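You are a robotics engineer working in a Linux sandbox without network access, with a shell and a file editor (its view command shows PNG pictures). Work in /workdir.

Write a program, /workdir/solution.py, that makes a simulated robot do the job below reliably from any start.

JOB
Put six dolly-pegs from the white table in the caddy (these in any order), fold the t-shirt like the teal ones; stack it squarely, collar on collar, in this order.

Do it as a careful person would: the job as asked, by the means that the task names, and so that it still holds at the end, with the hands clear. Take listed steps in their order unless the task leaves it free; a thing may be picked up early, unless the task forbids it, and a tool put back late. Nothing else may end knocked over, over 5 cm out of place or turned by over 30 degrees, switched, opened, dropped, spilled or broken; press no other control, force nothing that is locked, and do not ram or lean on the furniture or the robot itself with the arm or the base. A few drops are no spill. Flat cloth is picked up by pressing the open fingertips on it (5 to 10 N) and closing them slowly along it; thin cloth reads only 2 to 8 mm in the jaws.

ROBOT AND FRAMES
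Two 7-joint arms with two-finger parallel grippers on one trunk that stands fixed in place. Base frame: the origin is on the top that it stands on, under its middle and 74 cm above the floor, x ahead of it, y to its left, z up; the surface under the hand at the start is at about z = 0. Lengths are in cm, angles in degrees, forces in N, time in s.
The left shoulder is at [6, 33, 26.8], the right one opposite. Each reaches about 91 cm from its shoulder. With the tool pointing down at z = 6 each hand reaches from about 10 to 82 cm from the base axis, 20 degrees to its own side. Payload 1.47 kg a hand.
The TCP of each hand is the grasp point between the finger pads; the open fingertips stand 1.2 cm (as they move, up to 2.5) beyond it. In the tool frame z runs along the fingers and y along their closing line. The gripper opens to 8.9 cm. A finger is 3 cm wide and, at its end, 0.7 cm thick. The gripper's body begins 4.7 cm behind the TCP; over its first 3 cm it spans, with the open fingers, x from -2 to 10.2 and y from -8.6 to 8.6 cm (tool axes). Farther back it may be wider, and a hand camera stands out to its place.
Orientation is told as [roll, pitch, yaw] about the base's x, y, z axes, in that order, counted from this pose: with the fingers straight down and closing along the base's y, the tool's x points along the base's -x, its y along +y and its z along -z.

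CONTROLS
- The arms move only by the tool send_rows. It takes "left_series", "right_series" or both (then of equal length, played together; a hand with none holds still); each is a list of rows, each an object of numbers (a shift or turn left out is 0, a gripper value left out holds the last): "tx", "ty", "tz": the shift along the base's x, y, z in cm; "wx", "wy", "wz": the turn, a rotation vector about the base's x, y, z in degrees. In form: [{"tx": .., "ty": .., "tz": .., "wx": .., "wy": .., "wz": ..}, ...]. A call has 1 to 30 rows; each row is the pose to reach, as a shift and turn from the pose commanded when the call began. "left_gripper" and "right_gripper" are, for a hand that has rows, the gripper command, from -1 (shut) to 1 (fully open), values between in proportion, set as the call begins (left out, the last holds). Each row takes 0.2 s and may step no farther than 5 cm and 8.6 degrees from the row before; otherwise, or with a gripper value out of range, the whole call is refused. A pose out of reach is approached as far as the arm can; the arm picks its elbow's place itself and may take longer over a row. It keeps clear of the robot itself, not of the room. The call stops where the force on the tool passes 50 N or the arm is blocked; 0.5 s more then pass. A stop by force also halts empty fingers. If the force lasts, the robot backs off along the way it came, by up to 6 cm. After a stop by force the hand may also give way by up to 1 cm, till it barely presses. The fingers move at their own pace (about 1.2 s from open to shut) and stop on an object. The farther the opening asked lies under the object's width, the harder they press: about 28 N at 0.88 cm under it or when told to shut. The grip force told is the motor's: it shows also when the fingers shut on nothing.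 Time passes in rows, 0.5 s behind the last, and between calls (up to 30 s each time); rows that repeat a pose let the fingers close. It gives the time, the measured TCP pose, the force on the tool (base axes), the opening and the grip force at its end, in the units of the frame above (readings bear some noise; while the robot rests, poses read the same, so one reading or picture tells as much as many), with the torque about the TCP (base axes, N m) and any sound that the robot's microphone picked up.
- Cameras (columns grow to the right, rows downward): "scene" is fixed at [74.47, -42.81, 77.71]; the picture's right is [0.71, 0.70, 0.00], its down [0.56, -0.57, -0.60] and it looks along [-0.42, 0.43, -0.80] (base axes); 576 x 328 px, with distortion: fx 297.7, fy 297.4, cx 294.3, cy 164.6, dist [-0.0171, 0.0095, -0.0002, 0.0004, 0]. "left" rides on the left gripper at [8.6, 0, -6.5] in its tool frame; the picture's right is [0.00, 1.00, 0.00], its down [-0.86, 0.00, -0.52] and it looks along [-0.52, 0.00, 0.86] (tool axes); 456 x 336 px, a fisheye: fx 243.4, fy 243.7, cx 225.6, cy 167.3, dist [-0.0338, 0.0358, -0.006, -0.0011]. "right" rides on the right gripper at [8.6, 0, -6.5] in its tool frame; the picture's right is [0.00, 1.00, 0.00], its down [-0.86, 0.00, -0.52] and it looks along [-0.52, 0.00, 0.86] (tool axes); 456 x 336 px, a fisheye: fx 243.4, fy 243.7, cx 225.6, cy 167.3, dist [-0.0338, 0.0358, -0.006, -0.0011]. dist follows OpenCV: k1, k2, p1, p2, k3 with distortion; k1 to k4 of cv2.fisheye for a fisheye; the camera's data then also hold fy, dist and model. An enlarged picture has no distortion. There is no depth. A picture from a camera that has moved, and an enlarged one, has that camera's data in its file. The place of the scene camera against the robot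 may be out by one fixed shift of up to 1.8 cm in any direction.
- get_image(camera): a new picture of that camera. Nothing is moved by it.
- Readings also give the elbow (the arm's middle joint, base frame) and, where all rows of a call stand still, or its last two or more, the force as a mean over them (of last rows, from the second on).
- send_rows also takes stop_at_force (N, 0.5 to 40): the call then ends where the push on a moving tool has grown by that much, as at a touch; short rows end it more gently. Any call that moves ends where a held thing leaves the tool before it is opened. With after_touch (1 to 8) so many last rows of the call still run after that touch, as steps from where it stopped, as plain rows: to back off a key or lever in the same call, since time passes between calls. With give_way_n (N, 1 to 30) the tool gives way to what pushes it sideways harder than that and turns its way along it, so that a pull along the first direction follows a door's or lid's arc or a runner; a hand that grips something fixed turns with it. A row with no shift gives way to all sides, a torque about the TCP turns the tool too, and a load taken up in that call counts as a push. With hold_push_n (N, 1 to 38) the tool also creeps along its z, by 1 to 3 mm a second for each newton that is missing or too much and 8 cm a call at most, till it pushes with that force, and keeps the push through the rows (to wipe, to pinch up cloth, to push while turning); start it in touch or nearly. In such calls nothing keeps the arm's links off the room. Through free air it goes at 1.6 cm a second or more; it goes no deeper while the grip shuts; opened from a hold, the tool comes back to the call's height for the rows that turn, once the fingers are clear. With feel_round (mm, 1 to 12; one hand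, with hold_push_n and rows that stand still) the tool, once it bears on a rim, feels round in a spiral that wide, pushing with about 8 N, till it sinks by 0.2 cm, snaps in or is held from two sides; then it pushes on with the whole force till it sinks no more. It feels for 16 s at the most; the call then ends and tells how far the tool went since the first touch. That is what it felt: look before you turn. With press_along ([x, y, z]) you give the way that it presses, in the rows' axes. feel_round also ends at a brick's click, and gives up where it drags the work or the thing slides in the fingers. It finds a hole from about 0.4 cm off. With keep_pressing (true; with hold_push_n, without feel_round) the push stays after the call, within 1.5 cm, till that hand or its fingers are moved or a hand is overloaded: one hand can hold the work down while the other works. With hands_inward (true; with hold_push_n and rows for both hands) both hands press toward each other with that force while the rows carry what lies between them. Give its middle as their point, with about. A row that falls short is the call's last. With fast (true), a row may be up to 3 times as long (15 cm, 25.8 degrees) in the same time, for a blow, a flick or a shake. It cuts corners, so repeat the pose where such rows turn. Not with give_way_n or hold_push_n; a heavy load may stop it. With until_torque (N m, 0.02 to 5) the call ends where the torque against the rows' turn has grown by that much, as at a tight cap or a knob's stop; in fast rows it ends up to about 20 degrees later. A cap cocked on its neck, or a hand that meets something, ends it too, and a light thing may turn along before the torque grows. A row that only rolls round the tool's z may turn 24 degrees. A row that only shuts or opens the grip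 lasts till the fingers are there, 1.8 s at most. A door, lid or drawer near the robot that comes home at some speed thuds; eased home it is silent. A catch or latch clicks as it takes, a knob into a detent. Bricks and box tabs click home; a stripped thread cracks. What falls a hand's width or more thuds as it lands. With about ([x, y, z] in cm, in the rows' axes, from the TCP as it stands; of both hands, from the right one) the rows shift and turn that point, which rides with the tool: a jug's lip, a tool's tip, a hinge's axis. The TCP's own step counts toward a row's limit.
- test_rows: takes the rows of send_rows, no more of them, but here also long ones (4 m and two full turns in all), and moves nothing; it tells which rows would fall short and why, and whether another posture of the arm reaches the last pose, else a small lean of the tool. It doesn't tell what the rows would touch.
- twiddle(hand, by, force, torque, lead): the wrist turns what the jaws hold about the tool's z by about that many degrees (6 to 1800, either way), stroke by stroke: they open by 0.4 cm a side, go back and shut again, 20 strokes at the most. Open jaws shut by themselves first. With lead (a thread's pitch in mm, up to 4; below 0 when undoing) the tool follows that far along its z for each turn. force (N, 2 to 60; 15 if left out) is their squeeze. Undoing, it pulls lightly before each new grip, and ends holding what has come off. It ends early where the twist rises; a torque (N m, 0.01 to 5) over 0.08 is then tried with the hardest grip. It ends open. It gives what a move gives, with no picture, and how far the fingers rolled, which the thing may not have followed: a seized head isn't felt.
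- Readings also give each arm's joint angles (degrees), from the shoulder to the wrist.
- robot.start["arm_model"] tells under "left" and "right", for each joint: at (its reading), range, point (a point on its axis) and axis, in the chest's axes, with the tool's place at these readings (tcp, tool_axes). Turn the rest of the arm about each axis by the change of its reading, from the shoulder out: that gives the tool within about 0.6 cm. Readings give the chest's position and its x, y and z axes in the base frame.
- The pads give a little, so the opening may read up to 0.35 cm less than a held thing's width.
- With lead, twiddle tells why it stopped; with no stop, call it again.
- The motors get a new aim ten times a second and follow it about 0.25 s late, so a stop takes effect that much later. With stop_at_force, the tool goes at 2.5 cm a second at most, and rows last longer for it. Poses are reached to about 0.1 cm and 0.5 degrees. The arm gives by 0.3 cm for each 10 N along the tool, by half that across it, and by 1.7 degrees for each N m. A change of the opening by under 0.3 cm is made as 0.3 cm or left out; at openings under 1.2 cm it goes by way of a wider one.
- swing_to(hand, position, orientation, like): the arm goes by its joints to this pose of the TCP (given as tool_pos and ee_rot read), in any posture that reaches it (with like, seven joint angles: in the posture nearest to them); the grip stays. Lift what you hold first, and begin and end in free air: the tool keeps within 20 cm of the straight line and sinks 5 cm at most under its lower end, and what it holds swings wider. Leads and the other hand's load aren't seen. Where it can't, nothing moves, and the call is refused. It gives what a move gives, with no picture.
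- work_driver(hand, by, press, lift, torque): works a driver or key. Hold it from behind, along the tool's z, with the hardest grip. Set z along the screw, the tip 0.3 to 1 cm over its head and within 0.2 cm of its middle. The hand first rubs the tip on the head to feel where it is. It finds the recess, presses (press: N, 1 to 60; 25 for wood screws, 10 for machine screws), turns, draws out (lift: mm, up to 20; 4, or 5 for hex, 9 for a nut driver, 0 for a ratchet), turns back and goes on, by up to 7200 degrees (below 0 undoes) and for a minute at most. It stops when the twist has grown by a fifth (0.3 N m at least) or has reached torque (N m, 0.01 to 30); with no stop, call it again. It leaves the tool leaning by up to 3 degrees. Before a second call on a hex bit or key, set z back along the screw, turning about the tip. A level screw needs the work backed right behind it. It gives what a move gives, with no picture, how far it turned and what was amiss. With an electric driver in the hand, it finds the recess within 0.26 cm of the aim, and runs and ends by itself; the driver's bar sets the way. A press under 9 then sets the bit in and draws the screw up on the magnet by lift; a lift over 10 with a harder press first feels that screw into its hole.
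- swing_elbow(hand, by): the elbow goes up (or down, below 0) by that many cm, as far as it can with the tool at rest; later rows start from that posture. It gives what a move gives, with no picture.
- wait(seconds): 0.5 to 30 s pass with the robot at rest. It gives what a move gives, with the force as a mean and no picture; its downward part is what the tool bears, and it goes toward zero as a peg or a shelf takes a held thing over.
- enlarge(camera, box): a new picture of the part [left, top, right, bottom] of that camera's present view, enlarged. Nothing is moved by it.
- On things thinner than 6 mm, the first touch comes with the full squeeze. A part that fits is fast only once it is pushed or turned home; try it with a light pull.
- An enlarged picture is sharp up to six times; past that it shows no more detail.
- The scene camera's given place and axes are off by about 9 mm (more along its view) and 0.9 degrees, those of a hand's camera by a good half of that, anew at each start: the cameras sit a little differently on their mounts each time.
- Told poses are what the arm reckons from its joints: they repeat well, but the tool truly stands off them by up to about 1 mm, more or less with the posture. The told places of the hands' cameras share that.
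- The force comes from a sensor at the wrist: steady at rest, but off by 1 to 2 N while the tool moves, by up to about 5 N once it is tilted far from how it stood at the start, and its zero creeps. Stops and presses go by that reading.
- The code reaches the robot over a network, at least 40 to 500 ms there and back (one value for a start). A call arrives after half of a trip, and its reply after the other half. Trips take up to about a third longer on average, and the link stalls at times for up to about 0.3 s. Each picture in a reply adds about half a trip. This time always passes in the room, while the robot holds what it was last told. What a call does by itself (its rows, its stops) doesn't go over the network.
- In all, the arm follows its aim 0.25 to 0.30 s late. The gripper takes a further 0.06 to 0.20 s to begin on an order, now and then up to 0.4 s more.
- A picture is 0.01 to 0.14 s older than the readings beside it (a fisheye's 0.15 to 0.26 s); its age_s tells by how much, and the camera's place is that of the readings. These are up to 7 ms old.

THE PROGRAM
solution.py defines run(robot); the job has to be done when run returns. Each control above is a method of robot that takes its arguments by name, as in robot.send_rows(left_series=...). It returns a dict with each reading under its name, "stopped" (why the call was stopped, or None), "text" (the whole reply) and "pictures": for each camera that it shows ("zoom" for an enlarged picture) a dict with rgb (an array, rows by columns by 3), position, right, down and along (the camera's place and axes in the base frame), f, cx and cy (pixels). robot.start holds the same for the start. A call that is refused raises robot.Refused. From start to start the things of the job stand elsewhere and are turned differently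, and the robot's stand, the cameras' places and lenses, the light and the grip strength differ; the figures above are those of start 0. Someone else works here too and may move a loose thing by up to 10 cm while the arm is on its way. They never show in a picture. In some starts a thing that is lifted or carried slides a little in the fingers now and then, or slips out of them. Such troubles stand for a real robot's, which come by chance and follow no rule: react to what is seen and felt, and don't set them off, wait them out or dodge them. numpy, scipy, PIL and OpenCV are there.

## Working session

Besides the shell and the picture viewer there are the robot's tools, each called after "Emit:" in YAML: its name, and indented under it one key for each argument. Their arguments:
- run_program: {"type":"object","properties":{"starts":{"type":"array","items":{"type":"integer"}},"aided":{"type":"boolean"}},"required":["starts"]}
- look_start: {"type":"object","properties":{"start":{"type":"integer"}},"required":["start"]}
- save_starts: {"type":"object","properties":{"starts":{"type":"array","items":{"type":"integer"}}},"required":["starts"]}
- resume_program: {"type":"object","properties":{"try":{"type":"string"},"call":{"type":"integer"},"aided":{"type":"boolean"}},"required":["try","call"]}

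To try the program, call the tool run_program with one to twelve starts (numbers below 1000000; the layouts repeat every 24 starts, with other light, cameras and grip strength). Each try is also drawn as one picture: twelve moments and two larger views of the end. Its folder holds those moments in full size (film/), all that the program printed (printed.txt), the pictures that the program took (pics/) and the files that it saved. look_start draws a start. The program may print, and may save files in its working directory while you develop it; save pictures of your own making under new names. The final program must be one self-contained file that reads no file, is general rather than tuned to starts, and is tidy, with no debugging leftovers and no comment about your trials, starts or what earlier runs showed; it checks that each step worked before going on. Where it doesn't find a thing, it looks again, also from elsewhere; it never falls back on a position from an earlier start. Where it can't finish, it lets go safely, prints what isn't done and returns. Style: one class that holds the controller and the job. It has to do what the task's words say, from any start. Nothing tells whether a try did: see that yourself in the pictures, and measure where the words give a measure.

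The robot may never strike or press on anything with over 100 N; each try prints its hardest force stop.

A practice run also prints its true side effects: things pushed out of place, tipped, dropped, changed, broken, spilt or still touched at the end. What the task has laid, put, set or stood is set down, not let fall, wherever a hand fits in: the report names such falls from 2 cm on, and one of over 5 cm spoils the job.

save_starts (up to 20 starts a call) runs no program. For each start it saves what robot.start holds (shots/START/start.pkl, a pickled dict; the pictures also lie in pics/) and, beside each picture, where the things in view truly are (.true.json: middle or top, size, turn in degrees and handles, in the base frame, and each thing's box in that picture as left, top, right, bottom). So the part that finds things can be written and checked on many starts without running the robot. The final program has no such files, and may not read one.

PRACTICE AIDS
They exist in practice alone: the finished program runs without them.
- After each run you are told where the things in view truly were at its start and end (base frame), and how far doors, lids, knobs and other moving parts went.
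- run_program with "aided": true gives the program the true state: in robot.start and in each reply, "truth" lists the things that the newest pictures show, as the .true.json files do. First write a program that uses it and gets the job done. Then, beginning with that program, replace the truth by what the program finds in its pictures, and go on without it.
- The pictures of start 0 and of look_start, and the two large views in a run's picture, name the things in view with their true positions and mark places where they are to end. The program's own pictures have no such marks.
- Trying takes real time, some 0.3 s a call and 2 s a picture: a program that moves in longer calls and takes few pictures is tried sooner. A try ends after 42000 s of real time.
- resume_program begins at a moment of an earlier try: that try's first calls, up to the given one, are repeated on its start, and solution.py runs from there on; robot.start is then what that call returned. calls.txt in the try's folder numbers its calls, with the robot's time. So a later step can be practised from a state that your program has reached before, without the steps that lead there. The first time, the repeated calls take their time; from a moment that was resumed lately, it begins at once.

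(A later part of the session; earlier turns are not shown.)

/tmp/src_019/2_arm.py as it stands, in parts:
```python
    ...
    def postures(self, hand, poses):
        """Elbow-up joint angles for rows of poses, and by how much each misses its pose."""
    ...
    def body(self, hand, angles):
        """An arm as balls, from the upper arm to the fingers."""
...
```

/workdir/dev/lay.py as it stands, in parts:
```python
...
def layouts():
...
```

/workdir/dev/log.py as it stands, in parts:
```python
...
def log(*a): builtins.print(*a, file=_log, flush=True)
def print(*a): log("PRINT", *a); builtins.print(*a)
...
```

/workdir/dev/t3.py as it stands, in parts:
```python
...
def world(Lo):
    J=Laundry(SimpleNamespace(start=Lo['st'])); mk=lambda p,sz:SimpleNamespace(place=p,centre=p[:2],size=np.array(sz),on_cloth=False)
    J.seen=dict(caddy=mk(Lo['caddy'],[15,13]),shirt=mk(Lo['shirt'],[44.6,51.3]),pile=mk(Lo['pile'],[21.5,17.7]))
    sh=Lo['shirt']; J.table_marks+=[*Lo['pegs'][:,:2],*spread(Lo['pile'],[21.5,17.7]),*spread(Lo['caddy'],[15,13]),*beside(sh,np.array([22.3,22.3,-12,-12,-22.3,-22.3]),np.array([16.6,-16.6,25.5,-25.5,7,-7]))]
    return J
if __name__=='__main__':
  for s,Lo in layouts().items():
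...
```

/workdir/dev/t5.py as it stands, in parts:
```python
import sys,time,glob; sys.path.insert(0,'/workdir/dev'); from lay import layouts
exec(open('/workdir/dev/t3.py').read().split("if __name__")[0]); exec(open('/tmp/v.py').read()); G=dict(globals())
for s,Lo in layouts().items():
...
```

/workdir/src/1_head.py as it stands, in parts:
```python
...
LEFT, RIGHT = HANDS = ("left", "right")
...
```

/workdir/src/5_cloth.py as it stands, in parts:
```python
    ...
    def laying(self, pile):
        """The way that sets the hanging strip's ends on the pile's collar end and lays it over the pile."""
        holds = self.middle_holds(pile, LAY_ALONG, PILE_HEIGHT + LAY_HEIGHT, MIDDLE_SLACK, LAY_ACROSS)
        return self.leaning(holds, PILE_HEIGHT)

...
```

Emit:
run_program:
  starts: [25,26,29,31,33,34,36,38,41,42,43,45]

```text
start 25: the program ran to its end; ended at 546 s after 254 calls; force stops 0; side effects: none; picture: runs/021_start25/film.png
truly, at the start (base frame, cm): dolly-peg middle [24.4, -37.5, 0.8], turned 129.0 degrees; caddy top [29.8, -21.9, 0.4], turned -87.0 degrees; dolly-peg middle [48.0, -25.6, 0.8], turned -155.0 degrees; dolly-peg middle [67.2, -26.4, 0.8], turned 165.0 degrees; dolly-peg middle [56.4, -40.4, 0.8], turned 94.0 degrees; dolly-peg middle [53.3, -32.8, 0.8], turned -90.0 degrees; dolly-peg middle [63.0, -14.9, 0.8], turned -48.0 degrees; small orange t-shirt middle [46.5, 16.4, 0.2], its own corners (two of the hem, then the upper outer ends) [[68.8, -1.4, 0.2], [70.5, 31.9, 0.2], [36.3, 42.2, 0.3], [33.8, -8.2, 0.3]], the middle of its top edge [26.2, 17.5, 0.2], 100% lying open; caddy middle [29.8, -21.9, 2.5], turned -87.0 degrees
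truly, at the end (base frame, cm): dolly-peg middle [29.7, -22.0, 1.2], turned 92.0 degrees; caddy top [29.8, -21.9, 0.4], turned -87.0 degrees; dolly-peg middle [29.8, -18.8, 1.2], turned 91.0 degrees; dolly-peg middle [30.2, -24.9, 1.2], turned 93.0 degrees; dolly-peg middle [29.9, -22.1, 2.8], turned 3.0 degrees; dolly-peg middle [26.7, -22.1, 2.8], turned 2.0 degrees; dolly-peg middle [32.9, -22.1, 2.8], turned -178.0 degrees; small orange t-shirt middle [44.3, 22.6, 0.8], its own corners (two of the hem, then the upper outer ends) [[67.3, 22.6, 0.2], [66.1, 26.0, 0.2], [36.0, 14.8, 0.1], [32.9, 25.0, 0.6]], the middle of its top edge [25.2, 20.2, 0.2], 49% lying open; folded teal t-shirt middle [37.0, 59.5, 3.1], turned 107.0 degrees; folded teal t-shirt middle [37.2, 57.4, 1.0], turned 107.0 degrees
Not done: folding and stacking the shirt (the pile could not be brought within reach of both hands).

start 26: the program ran to its end; ended at 455 s after 243 calls; force stops 0; side effects: none; picture: runs/021_start26/film.png
truly, at the start (base frame, cm): dolly-peg middle [52.5, 1.1, 0.8], turned 5.0 degrees; caddy top [39.7, -10.0, 0.4], turned 96.0 degrees; dolly-peg middle [59.4, -29.0, 0.8], turned -96.0 degrees; dolly-peg middle [21.6, -20.9, 0.8], turned -63.0 degrees; dolly-peg middle [56.1, -24.4, 0.8], turned 93.0 degrees; dolly-peg middle [18.6, -28.1, 0.8], turned -129.0 degrees; dolly-peg middle [53.9, -8.0, 0.8], turned -106.0 degrees; small orange t-shirt middle [40.4, 24.0, 0.2], its own corners (two of the hem, then the upper outer ends) [[63.5, 7.3, 0.2], [63.6, 40.6, 0.2], [28.9, 49.2, 0.3], [28.9, -1.2, 0.3]], the middle of its top edge [20.1, 24.0, 0.2], 100% lying open; caddy middle [39.7, -10.0, 2.5], turned 96.0 degrees
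truly, at the end (base frame, cm): dolly-peg middle [39.8, -10.3, 1.2], turned 96.0 degrees; caddy top [39.7, -10.0, 0.4], turned 96.0 degrees; dolly-peg middle [39.4, -6.9, 1.2], turned -84.0 degrees; dolly-peg middle [40.0, -13.0, 1.2], turned 97.0 degrees; dolly-peg middle [39.6, -10.1, 2.8], turned -173.0 degrees; dolly-peg middle [36.7, -10.3, 2.8], turned -175.0 degrees; dolly-peg middle [42.8, -9.9, 2.8], turned -175.0 degrees; small orange t-shirt middle [42.8, 62.4, 5.5], its own corners (two of the hem, then the upper outer ends) [[33.9, 57.6, 5.1], [34.1, 66.6, 4.9], [39.0, 61.5, 4.7], [36.8, 67.7, 6.5]], the middle of its top edge [31.0, 61.5, 4.3], 28% lying open; folded teal t-shirt middle [41.6, 62.5, 3.1], turned 93.0 degrees; folded teal t-shirt middle [40.8, 61.6, 1.0], turned 96.0 degrees

start 29: the program ran to its end; ended at 521 s after 266 calls; force stops 0; side effects: none; picture: runs/021_start29/film.png
truly, at the start (base frame, cm): dolly-peg middle [10.7, 1.3, 0.8], turned 99.0 degrees; caddy top [43.7, -31.2, 0.4], turned 162.0 degrees; dolly-peg middle [47.8, -8.4, 0.8], turned -87.0 degrees; dolly-peg middle [39.3, -15.9, 0.8], turned 91.0 degrees; dolly-peg middle [50.6, -13.9, 0.8], turned 123.0 degrees; dolly-peg middle [57.4, -23.5, 0.8], turned 168.0 degrees; dolly-peg middle [19.2, -23.8, 0.8], turned 147.0 degrees; small orange t-shirt middle [40.4, 24.0, 0.2], its own corners (two of the hem, then the upper outer ends) [[63.5, 7.3, 0.2], [63.6, 40.6, 0.2], [28.9, 49.2, 0.3], [28.9, -1.2, 0.3]], the middle of its top edge [20.1, 24.0, 0.2], 100% lying open; caddy middle [43.7, -31.2, 2.5], turned 162.0 degrees
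truly, at the end (base frame, cm): dolly-peg middle [44.0, -31.7, 1.2], turned 162.0 degrees; caddy top [43.7, -31.2, 0.4], turned 162.0 degrees; dolly-peg middle [41.0, -30.4, 1.2], turned -18.0 degrees; dolly-peg middle [46.7, -32.3, 1.2], turned -18.0 degrees; dolly-peg middle [43.9, -31.0, 2.8], turned -109.0 degrees; dolly-peg middle [43.1, -34.3, 2.8], turned -108.0 degrees; dolly-peg middle [44.9, -28.4, 2.8], turned -108.0 degrees; small orange t-shirt middle [49.6, 62.0, 5.5], its own corners (two of the hem, then the upper outer ends) [[43.2, 54.5, 4.7], [39.9, 61.2, 5.1], [45.8, 57.2, 4.7], [42.6, 63.0, 6.2]], the middle of its top edge [39.2, 56.8, 4.3], 29% lying open; folded teal t-shirt middle [48.5, 61.5, 3.1], turned 116.0 degrees; folded teal t-shirt middle [48.1, 60.9, 1.0], turned 120.0 degrees; caddy middle [43.7, -31.2, 2.5], turned 162.0 degrees

start 31: the program ran to its end; ended at 505 s after 243 calls; force stops 0; side effects: none; picture: runs/021_start31/film.png
truly, at the start (base frame, cm): dolly-peg middle [52.8, -26.7, 0.8], turned 98.0 degrees; caddy top [14.7, -16.0, 0.4], turned 62.0 degrees; dolly-peg middle [63.3, -31.2, 0.8], turned 105.0 degrees; dolly-peg middle [29.1, -9.2, 0.8], turned -52.0 degrees; dolly-peg middle [46.3, -17.8, 0.8], turned 76.0 degrees; dolly-peg middle [67.2, -6.2, 0.8], turned -166.0 degrees; dolly-peg middle [59.7, -11.7, 0.8], turned -161.0 degrees; small orange t-shirt middle [45.5, 22.8, 0.2], its own corners (two of the hem, then the upper outer ends) [[68.3, 5.6, 0.2], [69.0, 38.9, 0.2], [34.6, 48.3, 0.3], [33.4, -2.2, 0.3]], the middle of its top edge [25.2, 23.3, 0.2], 100% lying open; caddy middle [14.7, -16.0, 2.5], turned 62.0 degrees
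truly, at the end (base frame, cm): dolly-peg middle [15.0, -16.0, 2.8], turned -150.0 degrees; dolly-peg middle [11.9, -17.8, 2.8], turned 32.0 degrees; dolly-peg middle [17.3, -14.4, 2.8], turned -148.0 degrees; small orange t-shirt middle [35.3, 66.3, 5.4], its own corners (two of the hem, then the upper outer ends) [[27.7, 59.5, 5.2], [26.1, 68.0, 5.0], [30.8, 64.0, 4.6], [28.7, 70.2, 5.7]], the middle of its top edge [23.8, 63.8, 4.3], 29% lying open; folded teal t-shirt middle [34.0, 66.0, 3.1], turned 101.0 degrees; folded teal t-shirt middle [33.1, 64.0, 1.0], turned 103.0 degrees

start 33: the program ran to its end; ended at 514 s after 275 calls; force stops 0; side effects: none; picture: runs/021_start33/film.png
truly, at the start (base frame, cm): dolly-peg middle [45.1, -24.7, 0.8], turned 153.0 degrees; caddy top [20.0, -21.4, 0.4], turned -16.0 degrees; dolly-peg middle [33.7, -35.4, 0.8], turned -171.0 degrees; dolly-peg middle [70.9, 8.0, 0.8], turned 11.0 degrees; dolly-peg middle [64.2, -26.4, 0.8], turned 5.0 degrees; dolly-peg middle [66.7, -8.2, 0.8], turned -107.0 degrees; dolly-peg middle [44.3, -39.2, 0.8], turned -127.0 degrees; small orange t-shirt middle [39.1, 19.3, 0.2], its own corners (two of the hem, then the upper outer ends) [[61.4, 1.6, 0.2], [63.0, 34.8, 0.2], [28.9, 45.1, 0.3], [26.4, -5.3, 0.3]], the middle of its top edge [18.8, 20.3, 0.2], 100% lying open; caddy middle [20.0, -21.4, 2.5], turned -16.0 degrees
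truly, at the end (base frame, cm): dolly-peg middle [19.6, -21.6, 1.2], turned 164.0 degrees; caddy top [20.0, -21.4, 0.4], turned -16.0 degrees; dolly-peg middle [17.0, -20.8, 1.2], turned 164.0 degrees; dolly-peg middle [23.0, -22.1, 1.2], turned -16.0 degrees; dolly-peg middle [19.8, -21.8, 2.8], turned 74.0 degrees; dolly-peg middle [19.0, -24.5, 2.8], turned -106.0 degrees; dolly-peg middle [20.8, -18.6, 2.8], turned -106.0 degrees; small orange t-shirt middle [54.1, 62.2, 5.5], its own corners (two of the hem, then the upper outer ends) [[47.4, 54.7, 5.2], [45.3, 63.5, 5.1], [49.9, 59.2, 4.6], [46.6, 63.5, 6.0]], the middle of its top edge [43.5, 57.5, 4.3], 28% lying open; folded teal t-shirt middle [53.1, 61.7, 3.1], turned 115.0 degrees; folded teal t-shirt middle [52.6, 60.7, 1.0], turned 119.0 degrees

start 34: the program ran to its end; ended at 506 s after 250 calls; force stops 0; side effects: none; picture: runs/021_start34/film.png
truly, at the start (base frame, cm): dolly-peg middle [40.8, -10.0, 0.8], turned -34.0 degrees; caddy top [17.8, -8.4, 0.4], turned -75.0 degrees; dolly-peg middle [59.5, -23.7, 0.8], turned 148.0 degrees; dolly-peg middle [53.3, -4.9, 0.8], turned -108.0 degrees; dolly-peg middle [32.3, -21.9, 0.8], turned -50.0 degrees; dolly-peg middle [52.8, -14.9, 0.8], turned 158.0 degrees; dolly-peg middle [44.9, -26.9, 0.8], turned -92.0 degrees; small orange t-shirt middle [40.4, 25.0, 0.2], its own corners (two of the hem, then the upper outer ends) [[63.7, 8.6, 0.2], [63.3, 41.9, 0.2], [28.6, 50.1, 0.3], [29.3, -0.4, 0.3]], the middle of its top edge [20.1, 24.7, 0.2], 100% lying open; caddy middle [17.8, -8.4, 2.5], turned -75.0 degrees
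truly, at the end (base frame, cm): dolly-peg middle [18.0, -8.7, 1.2], turned -75.0 degrees; caddy top [17.8, -8.4, 0.4], turned -75.0 degrees; dolly-peg middle [16.9, -5.4, 1.2], turned 105.0 degrees; dolly-peg middle [18.1, -8.2, 2.8], turned 15.0 degrees; dolly-peg middle [14.9, -9.4, 2.8], turned 15.0 degrees; dolly-peg middle [20.7, -7.4, 2.8], turned -164.0 degrees; small orange t-shirt middle [35.9, 63.8, 5.4], its own corners (two of the hem, then the upper outer ends) [[29.0, 56.4, 5.0], [26.9, 67.7, 5.0], [31.9, 62.4, 4.7], [28.0, 66.0, 5.5]], the middle of its top edge [24.4, 62.9, 4.3], 30% lying open; folded teal t-shirt middle [34.7, 64.1, 3.1], turned 97.0 degrees; folded teal t-shirt middle [34.0, 63.6, 1.0], turned 96.0 degrees

start 36: the program ran to its end; ended at 460 s after 240 calls; force stops 0; side effects: none; picture: runs/021_start36/film.png
truly, at the start (base frame, cm): dolly-peg middle [42.7, -28.9, 0.8], turned -60.0 degrees; caddy top [27.9, -27.7, 0.4], turned -163.0 degrees; dolly-peg middle [65.0, -37.6, 0.8], turned 141.0 degrees; dolly-peg middle [60.0, -23.9, 0.8], turned -4.0 degrees; dolly-peg middle [14.9, -6.2, 0.8], turned 157.0 degrees; dolly-peg middle [51.6, -21.7, 0.8], turned 78.0 degrees; dolly-peg middle [65.5, -9.4, 0.8], turned 85.0 degrees; small orange t-shirt middle [45.4, 19.0, 0.2], its own corners (two of the hem, then the upper outer ends) [[68.5, 2.3, 0.2], [68.6, 35.6, 0.2], [33.9, 44.2, 0.3], [33.9, -6.2, 0.3]], the middle of its top edge [25.1, 19.0, 0.2], 100% lying open; caddy middle [27.9, -27.7, 2.5], turned -163.0 degrees
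truly, at the end (base frame, cm): dolly-peg middle [27.9, -27.7, 1.2], turned 107.0 degrees; caddy top [27.9, -27.4, 0.4], turned -163.0 degrees; dolly-peg middle [27.2, -24.8, 1.2], turned 107.0 degrees; dolly-peg middle [28.8, -30.0, 1.2], turned -73.0 degrees; dolly-peg middle [28.1, -27.5, 2.8], turned -13.0 degrees; dolly-peg middle [24.9, -26.8, 2.8], turned 167.0 degrees; dolly-peg middle [30.7, -28.1, 2.8], turned 166.0 degrees; small orange t-shirt middle [57.2, 55.2, 5.5], its own corners (two of the hem, then the upper outer ends) [[47.8, 51.7, 5.1], [48.8, 59.9, 4.8], [51.6, 53.4, 4.6], [51.1, 60.1, 5.9]], the middle of its top edge [45.7, 55.6, 4.3], 28% lying open; folded teal t-shirt middle [56.4, 55.1, 3.1], turned 88.0 degrees; folded teal t-shirt middle [55.3, 54.9, 1.0], turned 89.0 degrees; caddy middle [27.9, -27.4, 2.5], turned -163.0 degrees

start 38: the program ran to its end; ended at 525 s after 262 calls; force stops 0; side effects: none; picture: runs/021_start38/film.png
truly, at the start (base frame, cm): dolly-peg middle [30.7, -17.8, 0.8], turned 121.0 degrees; caddy top [14.5, -15.3, 0.4], turned -172.0 degrees; dolly-peg middle [18.7, -29.9, 0.8], turned 99.0 degrees; dolly-peg middle [56.1, -34.5, 0.8], turned 176.0 degrees; dolly-peg middle [52.1, -20.4, 0.8], turned 152.0 degrees; dolly-peg middle [38.7, -37.1, 0.8], turned -164.0 degrees; dolly-peg middle [52.4, -37.4, 0.8], turned 4.0 degrees; small orange t-shirt middle [34.5, 16.0, 0.2], its own corners (two of the hem, then the upper outer ends) [[58.6, 0.7, 0.2], [56.7, 33.9, 0.2], [21.6, 40.5, 0.3], [24.5, -9.9, 0.3]], the middle of its top edge [14.2, 14.8, 0.2], 100% lying open
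truly, at the end (base frame, cm): dolly-peg middle [14.4, -15.2, 1.2], turned 97.0 degrees; dolly-peg middle [14.1, -12.5, 1.2], turned -82.0 degrees; dolly-peg middle [14.7, -18.1, 1.2], turned 98.0 degrees; dolly-peg middle [14.8, -15.2, 2.8], turned -172.0 degrees; dolly-peg middle [11.3, -15.6, 2.8], turned 8.0 degrees; dolly-peg middle [17.3, -14.9, 2.8], turned -172.0 degrees; small orange t-shirt middle [34.5, 15.3, 0.7], its own corners (two of the hem, then the upper outer ends) [[57.2, 19.3, 0.2], [56.1, 22.8, 0.2], [25.7, 9.1, 0.1], [22.4, 18.9, 0.6]], the middle of its top edge [15.3, 10.7, 0.2], 50% lying open; folded teal t-shirt middle [31.6, 62.1, 3.1], turned 96.0 degrees; folded teal t-shirt middle [30.2, 61.0, 1.0], turned 98.0 degrees
Not done: folding and stacking the shirt (the pile could not be brought within reach of both hands).

start 41: the program ran to its end; ended at 483 s after 280 calls; force stops 0; side effects: none; picture: runs/021_start41/film.png
truly, at the start (base frame, cm): dolly-peg middle [48.1, -42.3, 0.8], turned 134.0 degrees; caddy top [8.9, -57.4, 0.4], turned 55.0 degrees; dolly-peg middle [33.9, -60.4, 0.8], turned -143.0 degrees; dolly-peg middle [37.1, -48.6, 0.8], turned -134.0 degrees; dolly-peg middle [21.7, -58.9, 0.8], turned 180.0 degrees; dolly-peg middle [45.3, -60.6, 0.8], turned 41.0 degrees; dolly-peg middle [25.1, -46.5, 0.8], turned 157.0 degrees; small orange t-shirt middle [29.0, -6.2, 0.2], its own corners (two of the hem, then the upper outer ends) [[52.0, -23.1, 0.2], [52.3, 10.2, 0.2], [17.8, 19.2, 0.3], [17.3, -31.3, 0.3]], the middle of its top edge [8.7, -6.0, 0.2], 100% lying open; caddy middle [8.9, -57.4, 2.5], turned 55.0 degrees; folded teal t-shirt middle [37.9, 34.4, 3.1], turned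 63.0 degrees; folded teal t-shirt middle [37.1, 34.0, 1.0], turned 60.0 degrees
truly, at the end (base frame, cm): dolly-peg middle [8.5, -58.0, 1.2], turned -124.0 degrees; caddy top [8.9, -57.5, 0.4], turned 55.0 degrees; dolly-peg middle [7.2, -60.1, 1.2], turned -123.0 degrees; dolly-peg middle [10.8, -55.1, 1.2], turned -124.0 degrees; dolly-peg middle [9.0, -57.8, 2.8], turned 145.0 degrees; dolly-peg middle [11.3, -59.3, 2.8], turned 144.0 degrees; dolly-peg middle [6.3, -55.9, 2.8], turned 145.0 degrees; small orange t-shirt middle [38.9, 33.0, 5.6], its own corners (two of the hem, then the upper outer ends) [[29.6, 32.2, 5.2], [31.7, 37.9, 5.8], [31.6, 30.3, 7.3], [36.1, 38.4, 5.7]], the middle of its top edge [28.3, 35.5, 4.3], 26% lying open; folded teal t-shirt middle [37.1, 33.7, 3.1], turned 69.0 degrees; folded teal t-shirt middle [36.2, 33.9, 1.0], turned 69.0 degrees; caddy middle [8.9, -57.5, 2.5], turned 55.0 degrees

start 42: the program ran to its end; ended at 596 s after 263 calls; force stops 0; side effects: none; picture: runs/021_start42/film.png
truly, at the start (base frame, cm): dolly-peg middle [62.0, -45.2, 0.8], turned 65.0 degrees; caddy top [9.2, -15.4, 0.4], turned -159.0 degrees; dolly-peg middle [42.7, -21.3, 0.8], turned -50.0 degrees; dolly-peg middle [46.7, -28.8, 0.8], turned 96.0 degrees; dolly-peg middle [47.5, -37.9, 0.8], turned 111.0 degrees; dolly-peg middle [58.9, -26.4, 0.8], turned -165.0 degrees; dolly-peg middle [61.6, -36.2, 0.8], turned 74.0 degrees; small orange t-shirt middle [39.2, 11.4, 0.2], its own corners (two of the hem, then the upper outer ends) [[62.2, -5.4, 0.2], [62.5, 27.8, 0.2], [27.9, 36.7, 0.3], [27.5, -13.7, 0.3]], the middle of its top edge [18.9, 11.6, 0.2], 100% lying open; caddy middle [9.2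, -15.4, 2.5], turned -159.0 degrees
truly, at the end (base frame, cm): dolly-peg middle [9.1, -15.1, 1.2], turned -70.0 degrees; caddy top [9.1, -15.2, 0.4], turned -159.0 degrees; dolly-peg middle [8.0, -12.5, 1.2], turned 111.0 degrees; dolly-peg middle [10.1, -17.9, 1.2], turned -69.0 degrees; dolly-peg middle [8.7, -15.5, 2.8], turned -158.0 degrees; dolly-peg middle [6.1, -16.5, 2.8], turned 20.0 degrees; dolly-peg middle [11.9, -14.2, 2.8], turned -159.0 degrees; small orange t-shirt middle [53.0, 50.7, 5.4], its own corners (two of the hem, then the upper outer ends) [[45.3, 43.0, 4.6], [44.7, 54.1, 4.9], [49.6, 49.0, 4.6], [44.9, 53.1, 5.6]], the middle of its top edge [41.4, 49.3, 4.3], 29% lying open; folded teal t-shirt middle [52.2, 51.2, 3.1], turned 99.0 degrees; folded teal t-shirt middle [51.0, 50.4, 1.0], turned 99.0 degrees

start 43: the program ran to its end; ended at 532 s after 267 calls; force stops 0; side effects: none; picture: runs/021_start43/film.png
truly, at the start (base frame, cm): dolly-peg middle [46.5, -21.4, 0.8], turned -13.0 degrees; caddy top [3.1, -14.3, 0.4], turned 175.0 degrees; dolly-peg middle [59.1, -26.2, 0.8], turned -172.0 degrees; dolly-peg middle [47.8, -31.0, 0.8], turned 26.0 degrees; dolly-peg middle [19.3, -36.3, 0.8], turned -76.0 degrees; dolly-peg middle [34.2, -23.7, 0.8], turned 57.0 degrees; dolly-peg middle [19.0, -11.3, 0.8], turned 57.0 degrees; small orange t-shirt middle [38.7, 20.5, 0.2], its own corners (two of the hem, then the upper outer ends) [[58.7, 0.2, 0.2], [64.3, 33.0, 0.2], [31.6, 47.3, 0.3], [23.2, -2.4, 0.2]], the middle of its top edge [18.7, 23.9, 0.2], 100% lying open
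truly, at the end (base frame, cm): dolly-peg middle [3.1, -14.1, 1.2], turned -5.0 degrees; caddy top [3.1, -14.3, 0.4], turned 175.0 degrees; dolly-peg middle [-0.1, -14.0, 1.2], turned -5.0 degrees; dolly-peg middle [5.9, -14.4, 1.2], turned 176.0 degrees; dolly-peg middle [3.1, -14.3, 2.8], turned -127.0 degrees; dolly-peg middle [1.2, -16.6, 2.8], turned 55.0 degrees; dolly-peg middle [5.1, -11.4, 2.8], turned 58.0 degrees; small orange t-shirt middle [28.2, 64.2, 5.5], its own corners (two of the hem, then the upper outer ends) [[21.6, 57.6, 5.1], [18.5, 64.7, 4.9], [23.5, 60.0, 4.8], [21.1, 67.7, 6.0]], the middle of its top edge [17.2, 60.5, 4.3], 29% lying open; folded teal t-shirt middle [27.2, 63.4, 3.1], turned 109.0 degrees; folded teal t-shirt middle [26.8, 61.6, 1.0], turned 112.0 degrees

start 45: the program ran to its end; ended at 498 s after 256 calls; force stops 0; side effects: none; picture: runs/021_start45/film.png
truly, at the start (base frame, cm): dolly-peg middle [41.3, -52.0, 0.8], turned 40.0 degrees; caddy top [33.3, -38.5, 0.4], turned 101.0 degrees; dolly-peg middle [-0.1, -51.0, 0.8], turned -63.0 degrees; dolly-peg middle [19.8, -61.7, 0.8], turned 40.0 degrees; dolly-peg middle [5.4, -64.2, 0.8], turned -4.0 degrees; dolly-peg middle [50.3, -55.3, 0.8], turned -89.0 degrees; dolly-peg middle [22.6, -54.1, 0.8], turned -73.0 degrees; small orange t-shirt middle [30.4, -6.0, 0.2], its own corners (two of the hem, then the upper outer ends) [[53.5, -22.7, 0.2], [53.5, 10.6, 0.2], [18.9, 19.2, 0.3], [18.9, -31.2, 0.3]], the middle of its top edge [10.1, -6.0, 0.2], 100% lying open; caddy middle [33.3, -38.5, 2.5], turned 101.0 degrees
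truly, at the end (base frame, cm): dolly-peg middle [33.5, -38.6, 1.2], turned 102.0 degrees; caddy top [33.3, -38.5, 0.4], turned 101.0 degrees; dolly-peg middle [32.9, -35.2, 1.2], turned 98.0 degrees; dolly-peg middle [33.9, -41.6, 1.2], turned -79.0 degrees; dolly-peg middle [33.3, -38.6, 2.8], turned 11.0 degrees; dolly-peg middle [30.2, -39.2, 2.8], turned 11.0 degrees; dolly-peg middle [36.2, -38.0, 2.8], turned 11.0 degrees; small orange t-shirt middle [33.8, 36.6, 5.6], its own corners (two of the hem, then the upper outer ends) [[24.6, 34.5, 4.9], [27.9, 40.5, 5.9], [27.2, 32.4, 6.9], [28.1, 39.6, 4.8]], the middle of its top edge [22.8, 38.5, 4.3], 27% lying open; folded teal t-shirt middle [32.7, 36.6, 3.1], turned 79.0 degrees; caddy middle [33.3, -38.5, 2.5], turned 101.0 degrees; folded teal t-shirt middle [31.4, 36.9, 1.0], turned 81.0 degrees
```

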